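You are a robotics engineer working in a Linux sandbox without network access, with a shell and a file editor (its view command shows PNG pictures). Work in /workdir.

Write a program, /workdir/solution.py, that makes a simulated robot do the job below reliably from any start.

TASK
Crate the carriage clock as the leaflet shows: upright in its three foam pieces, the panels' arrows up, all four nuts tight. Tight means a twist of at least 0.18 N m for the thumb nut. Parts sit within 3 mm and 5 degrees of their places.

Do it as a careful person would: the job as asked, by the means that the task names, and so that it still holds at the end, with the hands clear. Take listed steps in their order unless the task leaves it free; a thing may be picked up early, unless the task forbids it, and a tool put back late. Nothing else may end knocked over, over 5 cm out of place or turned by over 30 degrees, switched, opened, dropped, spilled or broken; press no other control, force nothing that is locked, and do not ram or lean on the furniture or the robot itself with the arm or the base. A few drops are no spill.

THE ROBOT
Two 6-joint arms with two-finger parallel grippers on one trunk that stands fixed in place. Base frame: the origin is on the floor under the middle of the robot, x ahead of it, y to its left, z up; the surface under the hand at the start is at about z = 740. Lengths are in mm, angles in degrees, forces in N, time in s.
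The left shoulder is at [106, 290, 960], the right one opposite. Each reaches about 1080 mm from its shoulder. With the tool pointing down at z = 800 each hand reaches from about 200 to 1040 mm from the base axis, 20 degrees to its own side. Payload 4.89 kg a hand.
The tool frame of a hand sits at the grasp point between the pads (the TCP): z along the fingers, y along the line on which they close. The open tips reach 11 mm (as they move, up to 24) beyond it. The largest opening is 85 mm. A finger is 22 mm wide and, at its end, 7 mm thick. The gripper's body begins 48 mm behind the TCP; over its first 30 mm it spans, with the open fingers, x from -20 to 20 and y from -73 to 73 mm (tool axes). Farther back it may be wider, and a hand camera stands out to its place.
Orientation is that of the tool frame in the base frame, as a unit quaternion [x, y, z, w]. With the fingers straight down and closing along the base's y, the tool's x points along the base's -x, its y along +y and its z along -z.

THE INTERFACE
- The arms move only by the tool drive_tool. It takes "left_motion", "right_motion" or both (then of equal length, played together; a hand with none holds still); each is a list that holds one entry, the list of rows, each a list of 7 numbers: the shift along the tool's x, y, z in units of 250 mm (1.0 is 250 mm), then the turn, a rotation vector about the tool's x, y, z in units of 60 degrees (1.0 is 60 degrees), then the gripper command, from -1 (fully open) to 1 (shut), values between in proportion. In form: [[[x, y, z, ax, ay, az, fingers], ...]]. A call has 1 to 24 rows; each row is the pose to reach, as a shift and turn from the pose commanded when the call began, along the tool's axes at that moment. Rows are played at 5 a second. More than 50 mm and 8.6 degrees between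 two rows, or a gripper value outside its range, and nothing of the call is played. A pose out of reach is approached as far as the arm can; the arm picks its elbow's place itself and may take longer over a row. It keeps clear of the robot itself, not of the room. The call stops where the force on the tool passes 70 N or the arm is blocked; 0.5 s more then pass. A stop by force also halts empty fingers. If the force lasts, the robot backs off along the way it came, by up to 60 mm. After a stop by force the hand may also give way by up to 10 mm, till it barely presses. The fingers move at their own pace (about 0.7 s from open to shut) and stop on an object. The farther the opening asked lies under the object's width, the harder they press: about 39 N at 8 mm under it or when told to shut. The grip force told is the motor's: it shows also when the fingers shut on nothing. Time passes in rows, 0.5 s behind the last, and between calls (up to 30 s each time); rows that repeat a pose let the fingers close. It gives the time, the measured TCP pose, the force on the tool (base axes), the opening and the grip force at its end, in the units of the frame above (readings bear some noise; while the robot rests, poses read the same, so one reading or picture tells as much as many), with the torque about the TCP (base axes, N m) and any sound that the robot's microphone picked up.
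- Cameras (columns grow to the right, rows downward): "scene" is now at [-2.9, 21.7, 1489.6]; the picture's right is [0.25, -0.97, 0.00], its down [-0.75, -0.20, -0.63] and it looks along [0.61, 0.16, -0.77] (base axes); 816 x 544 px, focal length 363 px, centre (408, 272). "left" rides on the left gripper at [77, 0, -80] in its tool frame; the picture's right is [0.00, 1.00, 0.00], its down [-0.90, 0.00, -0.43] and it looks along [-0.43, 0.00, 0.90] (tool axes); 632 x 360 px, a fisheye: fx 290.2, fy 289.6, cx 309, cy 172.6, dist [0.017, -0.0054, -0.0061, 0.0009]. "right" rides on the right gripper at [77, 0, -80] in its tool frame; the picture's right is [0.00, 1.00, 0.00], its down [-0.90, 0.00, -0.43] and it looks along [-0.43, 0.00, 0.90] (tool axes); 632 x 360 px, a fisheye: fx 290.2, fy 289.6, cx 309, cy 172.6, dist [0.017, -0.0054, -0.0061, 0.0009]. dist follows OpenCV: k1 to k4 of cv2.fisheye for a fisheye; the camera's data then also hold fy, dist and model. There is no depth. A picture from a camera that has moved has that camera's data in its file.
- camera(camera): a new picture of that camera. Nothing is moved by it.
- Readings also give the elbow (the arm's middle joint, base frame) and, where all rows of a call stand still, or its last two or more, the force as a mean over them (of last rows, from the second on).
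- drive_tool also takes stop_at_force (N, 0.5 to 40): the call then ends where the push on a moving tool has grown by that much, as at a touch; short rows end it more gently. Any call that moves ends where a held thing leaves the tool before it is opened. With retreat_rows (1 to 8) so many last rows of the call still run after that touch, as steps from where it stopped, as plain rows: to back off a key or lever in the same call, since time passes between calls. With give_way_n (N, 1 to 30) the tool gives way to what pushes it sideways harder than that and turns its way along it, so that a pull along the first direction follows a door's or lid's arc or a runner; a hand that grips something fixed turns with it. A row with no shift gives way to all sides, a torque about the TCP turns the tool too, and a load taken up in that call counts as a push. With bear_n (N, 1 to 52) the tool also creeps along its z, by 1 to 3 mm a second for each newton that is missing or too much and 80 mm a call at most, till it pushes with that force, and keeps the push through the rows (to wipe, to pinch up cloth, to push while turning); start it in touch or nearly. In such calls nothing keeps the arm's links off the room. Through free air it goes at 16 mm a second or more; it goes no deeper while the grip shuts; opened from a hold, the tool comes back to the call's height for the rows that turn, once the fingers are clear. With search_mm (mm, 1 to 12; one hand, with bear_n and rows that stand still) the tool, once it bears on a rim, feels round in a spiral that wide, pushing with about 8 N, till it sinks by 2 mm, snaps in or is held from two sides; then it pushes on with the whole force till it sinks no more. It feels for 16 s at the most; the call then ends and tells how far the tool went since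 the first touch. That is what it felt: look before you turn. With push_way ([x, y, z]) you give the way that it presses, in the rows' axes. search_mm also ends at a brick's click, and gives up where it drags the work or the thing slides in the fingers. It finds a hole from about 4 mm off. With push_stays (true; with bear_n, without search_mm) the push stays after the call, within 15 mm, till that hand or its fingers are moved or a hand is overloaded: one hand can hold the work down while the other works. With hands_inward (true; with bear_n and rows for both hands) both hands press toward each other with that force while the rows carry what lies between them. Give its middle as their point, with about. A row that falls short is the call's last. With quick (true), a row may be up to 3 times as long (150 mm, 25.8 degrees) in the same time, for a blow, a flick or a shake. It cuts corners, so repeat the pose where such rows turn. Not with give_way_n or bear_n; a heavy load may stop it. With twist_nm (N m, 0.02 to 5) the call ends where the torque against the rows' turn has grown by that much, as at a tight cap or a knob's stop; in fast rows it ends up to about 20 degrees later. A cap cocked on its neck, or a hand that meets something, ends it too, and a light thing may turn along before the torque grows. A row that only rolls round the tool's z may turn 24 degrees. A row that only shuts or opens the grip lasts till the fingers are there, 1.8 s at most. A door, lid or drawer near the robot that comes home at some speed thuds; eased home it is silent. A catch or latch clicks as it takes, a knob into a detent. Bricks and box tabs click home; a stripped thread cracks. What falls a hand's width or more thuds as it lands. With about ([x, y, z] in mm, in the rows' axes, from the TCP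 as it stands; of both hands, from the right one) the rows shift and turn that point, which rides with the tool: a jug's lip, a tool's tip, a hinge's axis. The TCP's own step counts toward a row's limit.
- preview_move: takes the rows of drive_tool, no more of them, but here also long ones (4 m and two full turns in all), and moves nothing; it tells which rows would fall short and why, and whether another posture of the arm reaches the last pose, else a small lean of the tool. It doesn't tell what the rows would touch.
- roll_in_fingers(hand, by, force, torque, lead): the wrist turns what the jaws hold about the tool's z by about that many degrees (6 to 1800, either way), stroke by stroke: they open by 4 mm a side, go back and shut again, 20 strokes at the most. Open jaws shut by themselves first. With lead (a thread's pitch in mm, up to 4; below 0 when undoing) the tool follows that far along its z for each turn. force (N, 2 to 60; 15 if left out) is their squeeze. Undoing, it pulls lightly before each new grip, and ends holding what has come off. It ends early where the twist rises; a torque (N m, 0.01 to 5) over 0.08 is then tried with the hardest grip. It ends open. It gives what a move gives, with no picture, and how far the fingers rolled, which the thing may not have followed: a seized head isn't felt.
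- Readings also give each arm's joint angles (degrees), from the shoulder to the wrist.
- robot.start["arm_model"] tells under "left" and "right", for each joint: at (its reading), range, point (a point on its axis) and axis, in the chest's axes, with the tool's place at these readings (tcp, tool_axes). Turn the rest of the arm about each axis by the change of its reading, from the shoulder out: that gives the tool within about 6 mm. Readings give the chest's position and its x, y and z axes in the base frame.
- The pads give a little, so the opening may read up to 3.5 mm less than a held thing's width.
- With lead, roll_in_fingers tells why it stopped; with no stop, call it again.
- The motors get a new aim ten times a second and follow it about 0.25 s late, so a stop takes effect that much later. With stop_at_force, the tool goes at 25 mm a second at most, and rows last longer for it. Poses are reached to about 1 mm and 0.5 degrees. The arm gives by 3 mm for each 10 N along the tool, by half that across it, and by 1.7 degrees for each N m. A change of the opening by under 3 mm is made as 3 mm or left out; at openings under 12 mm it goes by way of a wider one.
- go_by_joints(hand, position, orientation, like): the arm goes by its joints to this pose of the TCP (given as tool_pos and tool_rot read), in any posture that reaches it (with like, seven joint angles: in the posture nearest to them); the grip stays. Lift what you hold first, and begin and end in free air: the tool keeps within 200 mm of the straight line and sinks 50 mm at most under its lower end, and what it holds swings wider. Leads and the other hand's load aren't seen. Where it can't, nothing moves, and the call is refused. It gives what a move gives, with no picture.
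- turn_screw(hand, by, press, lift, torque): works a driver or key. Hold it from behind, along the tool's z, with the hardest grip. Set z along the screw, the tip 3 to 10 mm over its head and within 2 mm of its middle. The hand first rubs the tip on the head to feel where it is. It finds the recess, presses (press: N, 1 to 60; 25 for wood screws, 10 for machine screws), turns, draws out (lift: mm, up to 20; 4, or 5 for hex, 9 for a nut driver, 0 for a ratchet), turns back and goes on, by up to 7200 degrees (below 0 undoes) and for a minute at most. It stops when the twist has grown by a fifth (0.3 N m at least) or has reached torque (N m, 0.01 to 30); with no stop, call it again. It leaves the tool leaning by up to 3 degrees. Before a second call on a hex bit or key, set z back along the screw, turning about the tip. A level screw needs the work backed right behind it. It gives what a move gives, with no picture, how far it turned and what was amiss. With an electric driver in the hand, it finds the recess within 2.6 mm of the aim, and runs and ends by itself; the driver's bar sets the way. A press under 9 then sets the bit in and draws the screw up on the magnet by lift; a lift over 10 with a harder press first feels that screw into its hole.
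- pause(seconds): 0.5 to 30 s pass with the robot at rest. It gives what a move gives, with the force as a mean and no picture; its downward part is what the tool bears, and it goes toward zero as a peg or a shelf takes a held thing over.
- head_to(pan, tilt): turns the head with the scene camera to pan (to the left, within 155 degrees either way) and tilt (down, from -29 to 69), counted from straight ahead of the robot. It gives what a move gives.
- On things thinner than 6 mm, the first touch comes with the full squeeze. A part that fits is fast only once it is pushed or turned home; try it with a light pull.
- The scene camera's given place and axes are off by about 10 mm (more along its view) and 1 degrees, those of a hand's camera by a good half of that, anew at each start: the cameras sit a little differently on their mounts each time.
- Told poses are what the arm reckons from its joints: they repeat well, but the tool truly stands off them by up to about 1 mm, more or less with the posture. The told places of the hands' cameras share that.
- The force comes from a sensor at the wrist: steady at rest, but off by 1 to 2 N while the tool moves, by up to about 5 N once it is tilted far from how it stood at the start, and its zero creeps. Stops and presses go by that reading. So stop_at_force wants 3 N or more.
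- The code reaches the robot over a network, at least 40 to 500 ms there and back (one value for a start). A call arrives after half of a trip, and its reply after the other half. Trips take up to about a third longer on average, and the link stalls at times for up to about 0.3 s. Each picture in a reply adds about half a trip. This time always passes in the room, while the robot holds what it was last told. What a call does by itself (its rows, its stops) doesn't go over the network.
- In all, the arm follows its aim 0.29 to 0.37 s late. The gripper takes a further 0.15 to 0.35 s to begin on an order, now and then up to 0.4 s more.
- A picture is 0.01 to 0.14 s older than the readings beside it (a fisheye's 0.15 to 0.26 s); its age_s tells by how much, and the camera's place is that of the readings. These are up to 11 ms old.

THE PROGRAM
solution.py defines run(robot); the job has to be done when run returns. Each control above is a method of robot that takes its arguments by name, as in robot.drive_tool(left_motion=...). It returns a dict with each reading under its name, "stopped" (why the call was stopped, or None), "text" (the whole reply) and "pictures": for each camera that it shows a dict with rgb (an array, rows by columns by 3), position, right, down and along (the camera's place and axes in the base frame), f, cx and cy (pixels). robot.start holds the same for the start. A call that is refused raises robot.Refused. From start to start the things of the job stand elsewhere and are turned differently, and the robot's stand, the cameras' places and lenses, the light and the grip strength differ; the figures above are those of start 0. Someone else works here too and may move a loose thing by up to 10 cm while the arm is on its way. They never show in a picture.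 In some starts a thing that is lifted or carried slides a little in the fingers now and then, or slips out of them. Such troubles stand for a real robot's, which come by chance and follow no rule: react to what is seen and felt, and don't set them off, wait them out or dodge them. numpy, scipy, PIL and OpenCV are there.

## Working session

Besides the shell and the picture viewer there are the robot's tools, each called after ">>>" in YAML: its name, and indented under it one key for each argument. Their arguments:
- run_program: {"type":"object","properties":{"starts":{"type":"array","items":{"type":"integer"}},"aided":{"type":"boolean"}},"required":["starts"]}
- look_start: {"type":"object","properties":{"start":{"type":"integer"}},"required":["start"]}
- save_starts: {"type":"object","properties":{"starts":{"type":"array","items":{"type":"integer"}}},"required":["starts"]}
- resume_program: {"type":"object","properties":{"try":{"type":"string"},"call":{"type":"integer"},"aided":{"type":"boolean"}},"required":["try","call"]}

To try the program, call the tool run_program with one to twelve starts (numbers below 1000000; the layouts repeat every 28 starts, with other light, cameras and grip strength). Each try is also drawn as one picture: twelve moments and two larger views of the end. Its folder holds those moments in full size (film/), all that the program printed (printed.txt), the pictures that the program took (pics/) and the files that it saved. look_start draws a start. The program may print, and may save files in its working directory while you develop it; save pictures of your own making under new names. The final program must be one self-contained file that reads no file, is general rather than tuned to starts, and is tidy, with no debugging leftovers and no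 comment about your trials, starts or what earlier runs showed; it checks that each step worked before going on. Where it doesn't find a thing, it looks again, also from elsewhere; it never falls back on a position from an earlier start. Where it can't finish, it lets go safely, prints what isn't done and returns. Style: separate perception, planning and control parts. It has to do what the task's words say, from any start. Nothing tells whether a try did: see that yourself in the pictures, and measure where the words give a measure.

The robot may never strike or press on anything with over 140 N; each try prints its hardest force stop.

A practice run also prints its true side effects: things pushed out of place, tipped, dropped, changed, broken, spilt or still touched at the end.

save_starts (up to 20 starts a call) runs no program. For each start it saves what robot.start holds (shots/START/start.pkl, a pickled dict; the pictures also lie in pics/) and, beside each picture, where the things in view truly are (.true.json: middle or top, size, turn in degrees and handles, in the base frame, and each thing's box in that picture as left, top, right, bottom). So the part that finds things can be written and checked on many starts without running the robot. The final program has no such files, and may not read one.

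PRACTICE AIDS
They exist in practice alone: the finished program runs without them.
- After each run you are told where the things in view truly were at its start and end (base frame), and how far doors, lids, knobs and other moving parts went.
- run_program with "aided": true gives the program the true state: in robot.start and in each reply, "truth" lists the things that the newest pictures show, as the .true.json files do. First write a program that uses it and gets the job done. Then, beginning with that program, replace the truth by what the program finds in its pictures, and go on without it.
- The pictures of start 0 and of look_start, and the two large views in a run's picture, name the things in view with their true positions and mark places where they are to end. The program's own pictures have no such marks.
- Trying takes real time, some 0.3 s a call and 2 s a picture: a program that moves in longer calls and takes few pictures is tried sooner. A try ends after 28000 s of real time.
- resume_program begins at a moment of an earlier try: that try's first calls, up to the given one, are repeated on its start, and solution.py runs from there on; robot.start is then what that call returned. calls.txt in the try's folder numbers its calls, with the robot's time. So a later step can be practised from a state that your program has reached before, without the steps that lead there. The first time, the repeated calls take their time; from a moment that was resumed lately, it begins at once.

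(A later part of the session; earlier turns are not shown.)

>>> run_program:
  starts: [140,143,144,145,149,153]

```text
start 140: the program ran to its end; ended at 459 s after 218 calls; force stops 0; side effects: none; picture: runs/027_start140/film.png
truly, at the start (base frame, mm): crate base middle [577.0, 220.0, 826.0], turned -92.0 degrees; foam cradle middle [486.0, 394.0, 757.0], turned -82.0 degrees; foam collar middle [750.0, 567.0, 767.0], turned 26.0 degrees; foam pad middle [468.0, 590.0, 750.0], turned -173.0 degrees; carriage clock middle [607.0, 412.0, 778.0], turned 23.0 degrees; corner post middle [495.0, -124.0, 769.0], turned 8.0 degrees; side panel middle [424.0, -211.0, 800.0], turned -98.0 degrees; corner post middle [405.0, -45.0, 795.0], turned 71.0 degrees; side panel middle [463.0, -217.0, 800.0], turned -98.0 degrees; corner post middle [411.0, 76.0, 795.0], turned -179.0 degrees; side panel middle [505.0, -238.0, 800.0], turned -98.0 degrees; corner post middle [404.0, 125.0, 795.0], turned 47.0 degrees; side panel middle [543.0, -229.0, 800.0], turned -98.0 degrees; crate top middle [763.0, -153.0, 750.0], turned 86.0 degrees; clamp bar middle [589.0, -14.0, 746.0], turned -87.0 degrees; clamp bar middle [641.0, -5.0, 746.0], turned -90.0 degrees
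truly, at the end (base frame, mm): crate base middle [577.0, 220.0, 826.0], turned -92.0 degrees; foam cradle middle [577.0, 220.0, 783.0], turned -92.0 degrees; foam collar middle [577.0, 220.0, 827.0], turned 88.0 degrees; foam pad middle [468.0, 590.0, 750.0], turned -173.0 degrees; carriage clock middle [578.0, 220.0, 816.0], turned -93.0 degrees; corner post middle [507.0, 156.0, 821.0], turned 87.0 degrees; side panel middle [424.0, -211.0, 800.0], turned -98.0 degrees; corner post middle [642.0, 149.0, 821.0], turned 88.0 degrees; side panel middle [463.0, -217.0, 800.0], turned -98.0 degrees; corner post middle [513.0, 291.0, 821.0], turned -92.0 degrees; side panel middle [505.0, -238.0, 800.0], turned -98.0 degrees; corner post middle [648.0, 285.0, 821.0], turned 178.0 degrees; side panel middle [543.0, -229.0, 800.0], turned -98.0 degrees; crate top middle [763.0, -153.0, 750.0], turned 86.0 degrees; clamp bar middle [589.0, -14.0, 746.0], turned -87.0 degrees; clamp bar middle [641.0, -5.0, 746.0], turned -90.0 degrees
Stopped: dev stop.
Not done: panel, panel, panel, panel, pad, top, bar, bar, nut, nut, nut, nut

start 143: the program ran to its end; ended at 657 s after 239 calls; force stops 0; side effects: none; picture: runs/027_start143/film.png
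truly, at the start (base frame, mm): crate base middle [675.0, 145.0, 826.0], turned -90.0 degrees; foam cradle middle [579.0, 382.0, 757.0], turned -5.0 degrees; foam collar middle [752.0, 526.0, 767.0], turned 3.0 degrees; foam pad middle [590.0, 572.0, 750.0], turned -90.0 degrees; carriage clock middle [702.0, 397.0, 778.0], turned 95.0 degrees; corner post middle [523.0, 84.0, 755.0], turned -167.0 degrees; side panel middle [554.0, -246.0, 800.0], turned -108.0 degrees; corner post middle [494.0, -165.0, 755.0], turned 166.0 degrees; side panel middle [588.0, -258.0, 800.0], turned -108.0 degrees; corner post middle [594.0, -80.0, 803.0], turned 22.0 degrees; side panel middle [626.0, -270.0, 800.0], turned -108.0 degrees; corner post middle [597.0, -5.0, 803.0], turned -169.0 degrees; side panel middle [664.0, -283.0, 800.0], turned -108.0 degrees; crate top middle [863.0, -238.0, 750.0], turned 1.0 degrees; clamp bar middle [672.0, -67.0, 746.0], turned -88.0 degrees; clamp bar middle [750.0, -42.0, 746.0], turned -93.0 degrees
truly, at the end (base frame, mm): crate base middle [674.0, 145.0, 826.0], turned -90.0 degrees; foam cradle middle [674.0, 145.0, 783.0], turned 0.0 degrees; foam collar middle [675.0, 145.0, 827.0], turned -90.0 degrees; foam pad middle [590.0, 572.0, 750.0], turned -90.0 degrees; carriage clock middle [674.0, 145.0, 816.0], turned -90.0 degrees; corner post middle [607.0, 213.0, 821.0], turned 0.0 degrees; side panel middle [554.0, -246.0, 800.0], turned -108.0 degrees; corner post middle [606.0, 76.0, 821.0], turned 90.0 degrees; side panel middle [588.0, -258.0, 800.0], turned -108.0 degrees; corner post middle [742.0, 76.0, 821.0], turned 90.0 degrees; side panel middle [626.0, -270.0, 800.0], turned -108.0 degrees; corner post middle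 [743.0, 211.0, 821.0], turned 180.0 degrees; side panel middle [664.0, -283.0, 800.0], turned -108.0 degrees; crate top middle [863.0, -238.0, 750.0], turned 1.0 degrees; clamp bar middle [672.0, -67.0, 746.0], turned -88.0 degrees; clamp bar middle [750.0, -42.0, 746.0], turned -93.0 degrees
post: the post lies otherwise than planned
Stopped: dev stop.
Not done: panel, panel, panel, panel, pad, top, bar, bar, nut, nut, nut, nut

start 144: the program ran to its end; ended at 537 s after 246 calls; force stops 0; side effects: none; picture: runs/027_start144/film.png
truly, at the start (base frame, mm): crate base middle [572.0, 205.0, 826.0], turned -89.0 degrees; foam cradle middle [478.0, 390.0, 757.0], turned -93.0 degrees; foam collar middle [696.0, 548.0, 767.0], turned 18.0 degrees; foam pad middle [528.0, 582.0, 750.0], turned 175.0 degrees; carriage clock middle [633.0, 395.0, 778.0], turned 22.0 degrees; corner post middle [450.0, 75.0, 795.0], turned 174.0 degrees; side panel middle [444.0, -221.0, 800.0], turned -96.0 degrees; corner post middle [398.0, -162.0, 755.0], turned -7.0 degrees; side panel middle [484.0, -225.0, 800.0], turned -96.0 degrees; corner post middle [536.0, -138.0, 788.0], turned 159.0 degrees; side panel middle [523.0, -229.0, 800.0], turned -96.0 degrees; corner post middle [508.0, 76.0, 795.0], turned -27.0 degrees; side panel middle [567.0, -237.0, 800.0], turned -96.0 degrees; crate top middle [773.0, -120.0, 750.0], turned -89.0 degrees; clamp bar middle [588.0, -12.0, 746.0], turned -83.0 degrees; clamp bar middle [643.0, 15.0, 746.0], turned -92.0 degrees
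truly, at the end (base frame, mm): crate base middle [570.0, 204.0, 826.0], turned -89.0 degrees; foam cradle middle [570.0, 204.0, 783.0], turned -89.0 degrees; foam collar middle [570.0, 204.0, 827.0], turned -89.0 degrees; foam pad middle [528.0, 582.0, 750.0], turned 175.0 degrees; carriage clock middle [570.0, 204.0, 816.0], turned -89.0 degrees; corner post middle [637.0, 272.0, 821.0], turned -179.0 degrees; side panel middle [444.0, -221.0, 800.0], turned -96.0 degrees; corner post middle [500.0, 270.0, 821.0], turned 0.0 degrees; side panel middle [484.0, -225.0, 800.0], turned -96.0 degrees; corner post middle [502.0, 134.0, 821.0], turned 2.0 degrees; side panel middle [523.0, -229.0, 800.0], turned -95.0 degrees; corner post middle [638.0, 137.0, 821.0], turned 91.0 degrees; side panel middle [567.0, -237.0, 800.0], turned -96.0 degrees; crate top middle [773.0, -120.0, 750.0], turned -89.0 degrees; clamp bar middle [588.0, -12.0, 746.0], turned -83.0 degrees; clamp bar middle [643.0, 15.0, 746.0], turned -92.0 degrees
Stopped: dev stop.
Not done: panel, panel, panel, panel, pad, top, bar, bar, nut, nut, nut, nut

start 145: the program ran to its end; ended at 1126 s after 637 calls; force stops 0; side effects: none; picture: runs/027_start145/film.png
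truly, at the start (base frame, mm): crate base middle [575.0, 195.0, 826.0], turned -90.0 degrees; foam cradle middle [509.0, 374.0, 757.0], turned 107.0 degrees; foam collar middle [730.0, 551.0, 767.0], turned -88.0 degrees; foam pad middle [538.0, 553.0, 750.0], turned 7.0 degrees; carriage clock middle [634.0, 370.0, 778.0], turned 168.0 degrees; corner post middle [441.0, 13.0, 803.0], turned -96.0 degrees; side panel middle [433.0, -194.0, 800.0], turned -92.0 degrees; corner post middle [475.0, 72.0, 795.0], turned -39.0 degrees; side panel middle [473.0, -195.0, 800.0], turned -92.0 degrees; corner post middle [634.0, -189.0, 795.0], turned 123.0 degrees; side panel middle [513.0, -197.0, 800.0], turned -92.0 degrees; corner post middle [518.0, -19.0, 803.0], turned -88.0 degrees; side panel middle [553.0, -198.0, 800.0], turned -92.0 degrees; crate top middle [773.0, -147.0, 750.0], turned -102.0 degrees; clamp bar middle [591.0, -14.0, 746.0], turned -87.0 degrees; clamp bar middle [638.0, 10.0, 746.0], turned -90.0 degrees
truly, at the end (base frame, mm): crate base middle [582.0, 203.0, 826.0], turned -88.0 degrees; foam cradle middle [582.0, 203.0, 783.0], turned 1.0 degrees; foam collar middle [480.0, -391.0, 767.0], turned 0.0 degrees; foam pad middle [538.0, 553.0, 750.0], turned 7.0 degrees; carriage clock middle [472.0, 319.0, 764.0], turned 24.0 degrees; corner post middle [441.0, 13.0, 803.0], turned -96.0 degrees; side panel middle [433.0, -194.0, 800.0], turned -92.0 degrees; corner post middle [475.0, 72.0, 795.0], turned -39.0 degrees; side panel middle [473.0, -195.0, 800.0], turned -92.0 degrees; corner post middle [634.0, -189.0, 795.0], turned 123.0 degrees; side panel middle [513.0, -197.0, 800.0], turned -92.0 degrees; corner post middle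 [519.0, -20.0, 803.0], turned -88.0 degrees; side panel middle [553.0, -198.0, 800.0], turned -92.0 degrees; crate top middle [773.0, -147.0, 750.0], turned -102.0 degrees; clamp bar middle [591.0, -14.0, 746.0], turned -87.0 degrees; clamp bar middle [638.0, 10.0, 746.0], turned -90.0 degrees
post: the post did not go in
clock: the clock left the fingers
Stopped: the clock could not be put in.
Not done: clock, collar, post, post, post, post, panel, panel, panel, panel, pad, top, bar, bar, nut, nut, nut, nut

start 149: the program ran to its end; ended at 502 s after 244 calls; force stops 0; side effects: none; picture: runs/027_start149/film.png
truly, at the start (base frame, mm): crate base middle [575.0, 95.0, 826.0], turned -90.0 degrees; foam cradle middle [499.0, 300.0, 757.0], turned -168.0 degrees; foam collar middle [772.0, 497.0, 767.0], turned 70.0 degrees; foam pad middle [495.0, 519.0, 750.0], turned 176.0 degrees; carriage clock middle [633.0, 288.0, 778.0], turned 122.0 degrees; corner post middle [639.0, -220.0, 795.0], turned -9.0 degrees; side panel middle [449.0, -319.0, 800.0], turned -86.0 degrees; corner post middle [404.0, -51.0, 795.0], turned 153.0 degrees; side panel middle [489.0, -316.0, 800.0], turned -86.0 degrees; corner post middle [503.0, -121.0, 803.0], turned -50.0 degrees; side panel middle [529.0, -313.0, 800.0], turned -86.0 degrees; corner post middle [500.0, -30.0, 795.0], turned 106.0 degrees; side panel middle [569.0, -310.0, 800.0], turned -86.0 degrees; crate top middle [761.0, -280.0, 750.0], turned -3.0 degrees; clamp bar middle [591.0, -93.0, 746.0], turned -88.0 degrees; clamp bar middle [638.0, -90.0, 746.0], turned -90.0 degrees
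truly, at the end (base frame, mm): crate base middle [574.0, 95.0, 826.0], turned -90.0 degrees; foam cradle middle [574.0, 94.0, 783.0], turned -180.0 degrees; foam collar middle [573.0, 95.0, 827.0], turned 0.0 degrees; foam pad middle [495.0, 519.0, 750.0], turned 176.0 degrees; carriage clock middle [574.0, 94.0, 816.0], turned -90.0 degrees; corner post middle [642.0, 26.0, 821.0], turned 90.0 degrees; side panel middle [449.0, -319.0, 800.0], turned -86.0 degrees; corner post middle [642.0, 163.0, 821.0], turned 180.0 degrees; side panel middle [489.0, -316.0, 800.0], turned -86.0 degrees; corner post middle [506.0, 163.0, 821.0], turned -90.0 degrees; side panel middle [529.0, -313.0, 800.0], turned -86.0 degrees; corner post middle [507.0, 27.0, 821.0], turned 0.0 degrees; side panel middle [569.0, -310.0, 800.0], turned -86.0 degrees; crate top middle [761.0, -280.0, 750.0], turned -3.0 degrees; clamp bar middle [591.0, -93.0, 746.0], turned -88.0 degrees; clamp bar middle [638.0, -90.0, 746.0], turned -90.0 degrees
Stopped: dev stop.
Not done: panel, panel, panel, panel, pad, top, bar, bar, nut, nut, nut, nut

start 153: the program ran to its end; ended at 426 s after 199 calls; force stops 0; side effects: none; picture: runs/027_start153/film.png
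truly, at the start (base frame, mm): crate base middle [675.0, 145.0, 826.0], turned -90.0 degrees; foam cradle middle [568.0, 329.0, 757.0], turned 112.0 degrees; foam collar middle [863.0, 481.0, 767.0], turned 162.0 degrees; foam pad middle [594.0, 527.0, 750.0], turned -6.0 degrees; carriage clock middle [713.0, 336.0, 778.0], turned 122.0 degrees; corner post middle [557.0, -33.0, 803.0], turned -90.0 degrees; side panel middle [547.0, -226.0, 800.0], turned -93.0 degrees; corner post middle [720.0, -180.0, 795.0], turned -103.0 degrees; side panel middle [587.0, -228.0, 800.0], turned -93.0 degrees; corner post middle [625.0, -102.0, 803.0], turned 90.0 degrees; side panel middle [627.0, -230.0, 800.0], turned -93.0 degrees; corner post middle [625.0, -34.0, 803.0], turned 180.0 degrees; side panel middle [667.0, -231.0, 800.0], turned -93.0 degrees; crate top middle [870.0, -200.0, 750.0], turned -165.0 degrees; clamp bar middle [692.0, -49.0, 746.0], turned -86.0 degrees; clamp bar middle [738.0, -40.0, 746.0], turned -90.0 degrees
truly, at the end (base frame, mm): crate base middle [674.0, 144.0, 826.0], turned -90.0 degrees; foam cradle middle [675.0, 144.0, 783.0], turned 89.0 degrees; foam collar middle [675.0, 144.0, 827.0], turned -91.0 degrees; foam pad middle [594.0, 527.0, 750.0], turned -6.0 degrees; carriage clock middle [675.0, 144.0, 816.0], turned -90.0 degrees; corner post middle [606.0, 214.0, 821.0], turned -91.0 degrees; side panel middle [547.0, -226.0, 800.0], turned -93.0 degrees; corner post middle [606.0, 77.0, 821.0], turned 0.0 degrees; side panel middle [587.0, -228.0, 800.0], turned -93.0 degrees; corner post middle [741.0, 75.0, 821.0], turned 90.0 degrees; side panel middle [627.0, -230.0, 800.0], turned -93.0 degrees; corner post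 middle [742.0, 211.0, 821.0], turned 179.0 degrees; side panel middle [667.0, -231.0, 800.0], turned -93.0 degrees; crate top middle [870.0, -200.0, 750.0], turned -165.0 degrees; clamp bar middle [692.0, -49.0, 746.0], turned -86.0 degrees; clamp bar middle [738.0, -40.0, 746.0], turned -90.0 degrees
Stopped: dev stop.
Not done: panel, panel, panel, panel, pad, top, bar, bar, nut, nut, nut, nut
```

```bash
cd /workdir; for s in 140 143 144 149 153; do echo "## $s"; grep "INJECT\|overhang\|straighten\|PRINT\|seated collar\|height" runs/027_start$s/log.txt | tr '\n' ';' | sed 's/  */ /g' | cut -c1-900; echo; done; echo; grep -v "#[0-9]\|view\|peck" runs/027_start145/log.txt | sed -n '/===== 2/,$p' | cut -c1-150 | head -150
```

```text
## 140
INJECT (1.3, 0) 0; height 0.27; height 1.73; height 42.99; height 7.08; seated collar 0.82 False [ 0.42 0.15 -0. 0. -0. 0.1 ]; overhang 0.52 [ 0.42 0.15 -0. 0. -0. 0.1 ]; height 0.14; height -0.26; height 0.62; height -0.24;PRINT Stopped: dev stop.;PRINT Not done: panel, panel, panel, panel, pad, top, bar, bar, nut, nut, nut, nut;

## 143
INJECT (0, 1.6) 1; height 0.07; height 0.79; height 7.06; seated collar 0.84 False [-0.03 0.98 0. -0. 0. -0.14]; height 0.38; height 0.38; height 0.05;PRINT post: the post lies otherwise than planned; height -0.42;PRINT Stopped: dev stop.;PRINT Not done: panel, panel, panel, panel, pad, top, bar, bar, nut, nut, nut, nut;

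## 144
INJECT (-1, 1) 0; height 0.32; height 0.33; height 43.37; height 7.29; seated collar 0.85 False [-0.44 1.23 -0. -0. 0.01 0.14]; overhang 1.39 [-0.44 1.23 -0. -0. 0.01 0.14]; straighten [ 0.29 1.17 0. -0.01 -0.01 0.26]; overhang 0.84 [-0.44 -0.12 -0. -0. -0. -0.37]; height 0.05; height 0.32; height 0.59; height -0.39;PRINT Stopped: dev stop.;PRINT Not done: panel, panel, panel, panel, pad, top, bar, bar, nut, nut, nut, nut;

## 149
INJECT (0, -1.4) 0; height -0.55; height -0.3; height 6.15; seated collar 0.76 False [-0.05 -1.29 -0. 0. -0. -0.01]; overhang 1.3 [-0.05 -1.29 -0. 0. -0. -0.01]; straighten [ 0.12 -1.25 -0. -0. -0. -0.08]; overhang 1.07 [-0.28 0.57 -0. -0. -0. 0.45]; straighten [ 0.21 0.48 0. -0.01 -0.01 0.54]; overhang 1.23 [-0.82 -0.02 -0. -0. -0. -0.37]; straighten [-0.83 -0.43 -0. -0. -0. -0.26]; height -0.22; height 0.28; height 0.03; height 0.09;PRINT Stopped: dev stop.;PRINT Not done: panel, panel, panel, panel, pad, top, bar, bar, nut, nut, nut, nut;

## 153
INJECT (2, 0) 1; height -0.1; height 0.13; height 41.92; height 7.59; seated collar 0.85 False [ 0.74 0.36 -0. -0. -0. -0.22]; height -0.21; height -0.28; height -0.0; height -0.29;PRINT Stopped: dev stop.;PRINT Not done: panel, panel, panel, panel, pad, top, bar, bar, nut, nut, nut, nut;


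===== 2 collar call 82 t 164.6 real 435
== plan collar left slot [729 551 765] tilt 0 lean 0 heading -88 open 20 20 cost 5.81
  track collar [0.8] [-0.31 -0.77  0.25 -0.08 -0.06 -0.  ]
  track collar [0.8] [-0.   -0.11 -0.15 -0.01 -0.02  0.04]
  short [ 0.41  0.1  -0.07 -0.1   0.26 -0.04]
  load collar [0.69 0.68 0.66 0.62] [-0.1  -0.13 -1.72 -0.04 -0.21  0.03]
  load collar [0.69 0.67 0.66 0.62 0.62 0.6  0.23 0.26 0.6 ] [ 0.02 -0.04  0.    0.01  0.09 -0.05]
  crate [np.float64(0.74)] 448 [-0.24 -0.44 -0.29 -0.02 -0.1   0.12]
  off 0.98 [  0.55  -0.4  -69.47]
  load collar [0.69 0.68 0.66 0.62] [ 0.01  0.04  0.03  0.04 -0.02  0.03]
  crate [np.float64(0.74)] 583 [ 0.25  0.05 -0.79 -0.03 -0.04  0.01]
  off 0.96 [ 0.59 -0.19  0.05]
  height 7.45
  crate [np.float64(0.78)] 861 [-0.15  0.17 -1.07 -0.07 -0.02 -0.  ]
  track collar [0.86] [ 0.   -0.08 -0.21 -0.19  0.06 -0.02]
  seated collar 0.86 False [ 0.05  1.56 -0.   -0.    0.   -0.22]
===== 3 post call 102 t 212.1 real 535
== plan post left slot [518 -19 803] tilt 0 lean 0 heading 91 open 48 48 cost 2.33
  track post [0.78] [-1.56  0.31 -0.46  0.05  0.02  0.12]
  track post [0.81] [-0.29  0.12 -0.02  0.01  0.    0.1 ]
  short [ 0.47 -0.27  0.3   0.24  0.09 -0.16]
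  load post [0.71 0.83 0.82 0.78] [-0.68 -0.28  0.44 -0.57  0.09 -0.12]
  load post [0.84 0.82 0.8  0.77] [-0.01 -0.    0.   -0.    0.   -0.  ]
  crate [np.float64(0.78)] 480 [ 0.85 -0.06 -0.38 -0.02 -0.09  0.01]
  off 0.58 [-0.1  -0.17 -9.78]
  load post [0.8  0.79 0.77 0.73] [ 0.   -0.01  0.    0.    0.   -0.  ]
  crate [np.float64(0.81)] 485 [-0.55  0.13 -0.44 -0.04 -0.03 -0.  ]
  off 0.42 [-0.12  0.04 -0.1 ]
  height 60.7
  load post [0.44 0.49 0.47 0.41 0.78 0.38 0.39 0.34 0.5 ] [ -2.38   0.06 -13.52   0.31   1.41  -0.02]
  height 76.57
  load post [0.69 0.83 0.57 0.77] [-0.44 -0.02 -0.98  0.02  0.29  0.07]
  height 74.26
  load post [0.49 0.55 0.53 0.53 0.8  0.46 0.42 0.51 0.42] [-0.53 -0.14 -5.99 -0.31 -0.74  0.08]
  height 81.47
  load post [0.76 0.85 0.53 0.79] [ 0.09  0.04 -0.96  0.23 -0.01  0.1 ]
  height 75.12
  load post [0.52 0.53 0.46 0.49 0.76 0.74 0.43 0.47 0.37] [-0.92 -0.06 -4.77 -0.03  0.48  0.18]
  height 78.41
  load post [0.46 0.8  0.47 0.75] [-0.3   0.   -1.88  0.11 -0.17  0.14]
  height 76.8
  load post [0.42 0.52 0.45 0.43 0.75 0.73 0.37 0.43 0.41] [-0.74 -0.06 -4.52 -0.2   0.16  0.09]
  height 81.73
  load post [0.71 0.75 0.47 0.7 ] [ 0.03  0.   -0.61  0.06 -0.06  0.06]
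  height 78.25
  load post [0.36 0.79 0.47 0.74] [-0.24  0.12 -2.62  0.49 -0.46  0.07]
  height 76.67
  load post [0.76 0.8  0.48 0.75] [-0.56  0.08 -0.56 -0.07 -0.13 -0.  ]
  load post [0.74 0.75 0.48 0.69] [-0.05  0.03 -0.32 -0.12 -0.03 -0.05]
  crate [np.float64(0.38), np.float64(0.75), np.float64(0.0)] 762 [-3.42  4.96 -0.84 -0.03 -0.15  1.18]
  off 7.03 [  3.26   5.11 -11.17]
  load post [0.74 0.73 0.46 0.67] [ 0.01 -0.01  0.    0.   -0.   -0.  ]
  crate [np.float64(0.76)] 480 [-0.52 -0.63 -0.94 -0.04 -0.08  0.17]
  off 1.47 [-1.16  0.69 -0.11]
  height 79.81
  load post [0.56 0.8  0.53 0.74] [-0.43  0.03 -1.19 -0.08  0.03 -0.09]
  height 82.1
  load post [0.76 0.76 0.49 0.7 ] [-0.26  0.05 -0.24 -0.13 -0.11 -0.1 ]
  height 79.44
  load post [0.49 0.78 0.54 0.72] [-0.17 -0.12 -1.82  0.18 -0.17  0.07]
  height 81.96
  load post [0.73 0.73 0.6  0.68] [ 0.08  0.04 -0.42 -0.11 -0.24  0.01]
  height 78.58
  load post [0.55 0.79 0.48 0.73] [-0.06 -0.14 -1.37  0.4   0.15  0.  ]
  height 82.05
  load post [0.78 0.82 0.81 0.77] [-0.06  0.11 -0.17 -0.26 -0.23  0.11]
  height 80.12
  load post [0.79 0.85 0.77 0.79] [ 0.33  0.02 -0.74 -0.02  0.42 -0.03]
  height 82.06
  load post [0.86 0.84 0.77 0.79] [ 0.03  0.   -0.    0.    0.   -0.  ]
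  height 79.16
  load post [0.8  0.82 0.75 0.77] [ 0.01  0.03 -0.13 -0.02  0.25 -0.05]
  height 79.79
  load post [0.83 0.82 0.8  0.77] [-0.05 -0.01  0.    0.   -0.   -0.  ]
SETBACK insert the post did not go in
PRINT post: the post did not go in
  crate [np.float64(0.52), np.float64(0.67), np.float64(0.61)] 5630 [-3.38  3.48 -0.73  0.07 -0.16  0.23]
FOUND lacking {} low []
===== 0 cradle call 217 t 396.2 real 1257
== plan collar right bench [ 480. -390.  740.] [589 204 826] tilt 0 lean 0 heading -90 open 20 20 cost 2.33
  crate [np.float64(0.68)] 527 [ 0.08  0.47  0.56  0.19 -0.04 -0.04]
  track collar [0.82] [-0.02  0.3   0.94  0.26  0.33 -0.  ]
  track collar [0.83] [ 0.19  0.06 -0.03 -0.08 -0.05 -0.05]
  short [-0.37 -0.05 -0.56  0.07 -0.12  0.37]
  load collar [0.71 0.7  0.68 0.64] [-0.12  0.11  0.31  0.07 -0.42 -0.04]
  load collar [0.77 0.75 0.74 0.7 ] [-0.18  0.04  0.02  0.2   0.1   0.03]
  stands [0.02 0.25 0.14]
===== 0 cradle call 235 t 452.2 real 1366
== plan clock left bench [450. 380. 740.] [586 202 814] tilt 0 lean 0 heading -90 open 68 68 cost 2.33
  crate [np.float64(0.74)] 477 [ 0.84 -0.36 -0.15  0.14 -0.12  0.05]
  track clock [0.64] [-0.85  0.36 -0.08 -0.07  0.16 -0.05]
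  track clock [0.58, 0.37, 0.45] [ 0.13  0.13  0.33  0.   -0.   -0.19]
  short [-0.01 -0.29  0.2   0.41  0.08 -0.03]
  load clock [0.47 0.36 0.33 0.33] [ 0.05 -0.05 -0.    0.    0.   -0.  ]
  load clock [0.58 0.36 0.44 0.44] [ 0.26 -0.02  0.    0.    0.   -0.  ]
  stands [0.25 0.08 0.03]
===== 0 cradle call 254 t 502.1 real 1469
== plan cradle left slot [586 202 782] tilt 0 lean 0 heading -90 open 15 15 cost 4.31
  track cradle [0.78] [ 0.1  -0.59 -0.9  -0.29  0.1  -0.27]
  track cradle [0.76] [ 0.18  0.2   0.24  0.29  0.08 -0.02]
  short [ 0.03 -0.71 -0.02  0.4  -0.02  0.29]
  load cradle [0.75 0.73 0.72 0.68] [ 0.09  0.19 -2.05 -0.02 -0.07 -0.22]
  load cradle [0.75 0.73 0.72 0.68] [ 0.01 -0.    0.01 -0.   -0.    0.  ]
  crate [np.float64(0.78)] 364 [-1.5  -0.88 -0.24 -0.03 -0.08  0.02]
  off 1.63 [  -0.41    1.25 -146.6 ]
  load cradle [0.76 0.75 0.73 0.69] [ 0.03 -0.05 -0.02 -0.05 -0.02 -0.  ]
  crate [np.float64(0.67)] 321 [ 0.5   0.09 -0.46  0.   -0.16 -0.03]
  off 0.57 [-0.09 -0.19  0.17]
  height -0.17
  crate [np.float64(0.75)] 859 [-0.59  0.1  -0.55 -0.02 -0.07  0.02]
  track cradle [0.81] [-0.   -0.06 -0.3  -0.21  0.12 -0.02]
  seated cradle 0.8 False [-0.14 -0.14 -0.01 -0.    0.   -0.12]
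  track cradle [0.81] [-0.   -0.06 -0.3  -0.21  0.12 -0.02]
  seated cradle 0.81 False [-0.14 -0.14 -0.01 -0.    0.   -0.12]
===== 1 clock call 275 t 546.6 real 1555
== plan clock left slot [450 380 777] tilt 0 lean 0 heading 30 open 68 68 cost 2.47
  track clock [0.77] [-0.05 -0.27  0.36 -0.   -0.    0.29]
  track clock [0.8] [ 0.01 -0.03 -0.3   0.   -0.01 -0.01]
  short [-0.37  0.23  0.13 -0.22 -0.51  0.15]
  load clock [ 0.   -0.21 -0.21 -0.21] [-0.11  0.02  0.   -0.   -0.    0.  ]
SETBACK fetch the clock left the fingers
PRINT clock: the clock left the fingers
FOUND lacking {} low []
===== 1 clock call 298 t 586.6 real 1632
PRINT clock: no way was found to take the clock
FOUND lacking {} low []
===== 1 clock call 310 t 614.1 real 1683
PRINT clock: no way was found to take the clock
FOUND lacking {'clock': 1} low []
===== 1 clock call 322 t 642.2 real 1735
FOUND lacking {} low [('clock', np.float64(0.54), (471, 318, 763))]
PRINT clock: no way was found to take the clock
  crate [np.float64(0.74)] 1018 [ 0.99  0.8  -0.9   0.13 -0.17 -0.08]
FOUND lacking {'clock': 1} low []
===== 1 clock call 374 t 734.5 real 1922
FOUND lacking {'clock': 1} low []
PRINT clock: no clock was found
===== 1 clock call 413 t 784.4 real 2039
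FOUND lacking {'clock': 1} low []
PRINT clock: no clock was found
===== 1 clock call 450 t 840.9 real 2164
FOUND lacking {'clock': 1} low []
PRINT clock: no clock was found
===== 1 clock call 487 t 902.0 real 2278
FOUND lacking {'clock': 1} low []
PRINT clock: no clock was found
===== 1 clock call 525 t 957.0 real 2393
FOUND lacking {'clock': 1} low []
PRINT clock: no clock was found
===== 1 clock call 562 t 1012.0 real 2502
```

View /workdir/runs/027_start145/film.png

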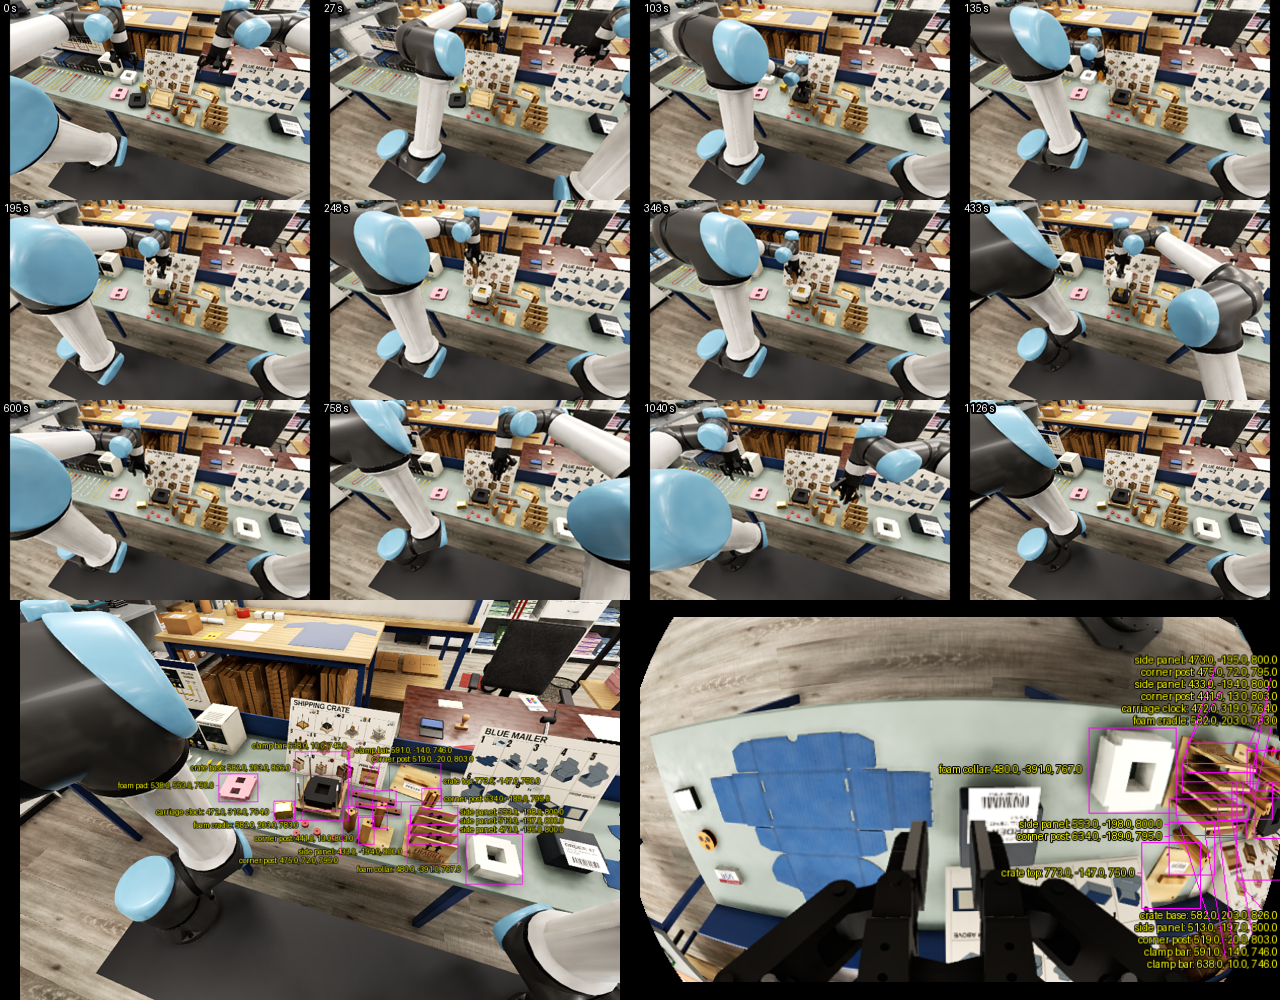

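```bash
cd /workdir; ls; ls dev src; wc -l src/*.py
```

```text
__pycache__
dev
pics
runs
shots
solution.py
src
start0
dev:
build.py
collect.py
dv.py
ed.py
ex.py
exp1.py
exp2.py
head.py
lg
meas.py
mk
mont.py
near.py
posts.py
py
scenes
sets.py
show.py
tall.py
tappr.py
tclock.py
tfind.py
tgroove.py
tload.py
tmiss.py
touches.py
tplan.py
trace.py
trank.py
tscene.py
tundo.py
vfind.py
vs.py
x_collar.py
x_drop.py
x_drops2.py
x_probe.py
x_spread.py

src:
a_geometry.py
b_shapes.py
c_camera.py
d_finding.py
e_scene.py
f_reach.py
g_grasps.py
h_planner.py
i_control.py
j_job.py
   163 src/a_geometry.py
   238 src/b_shapes.py
   400 src/c_camera.py
   359 src/d_finding.py
   264 src/e_scene.py
    92 src/f_reach.py
   141 src/g_grasps.py
   333 src/h_planner.py
   153 src/i_control.py
   482 src/j_job.py
  2625 total
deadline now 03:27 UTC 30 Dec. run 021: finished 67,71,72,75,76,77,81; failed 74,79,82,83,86
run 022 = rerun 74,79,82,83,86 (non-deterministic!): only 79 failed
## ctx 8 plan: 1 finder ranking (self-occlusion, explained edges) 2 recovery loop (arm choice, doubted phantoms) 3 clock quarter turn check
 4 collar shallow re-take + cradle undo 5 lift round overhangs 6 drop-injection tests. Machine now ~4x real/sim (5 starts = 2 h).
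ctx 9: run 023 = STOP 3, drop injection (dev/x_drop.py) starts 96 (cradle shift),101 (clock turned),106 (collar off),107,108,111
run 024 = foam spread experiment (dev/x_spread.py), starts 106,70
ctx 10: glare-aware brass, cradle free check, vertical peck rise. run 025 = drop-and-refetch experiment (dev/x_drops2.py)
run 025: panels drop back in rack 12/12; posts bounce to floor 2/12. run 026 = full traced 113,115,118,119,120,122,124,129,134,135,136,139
run 026: 12 at once stalled/died (memory?) -> use <=6 starts per call. partial logs useful
ctx 12: lean-aware set_down, per-rim lower, slide_in see_load, collar nudge. run 027 = collar injection STOP 7 (dev/x_collar.py)
```

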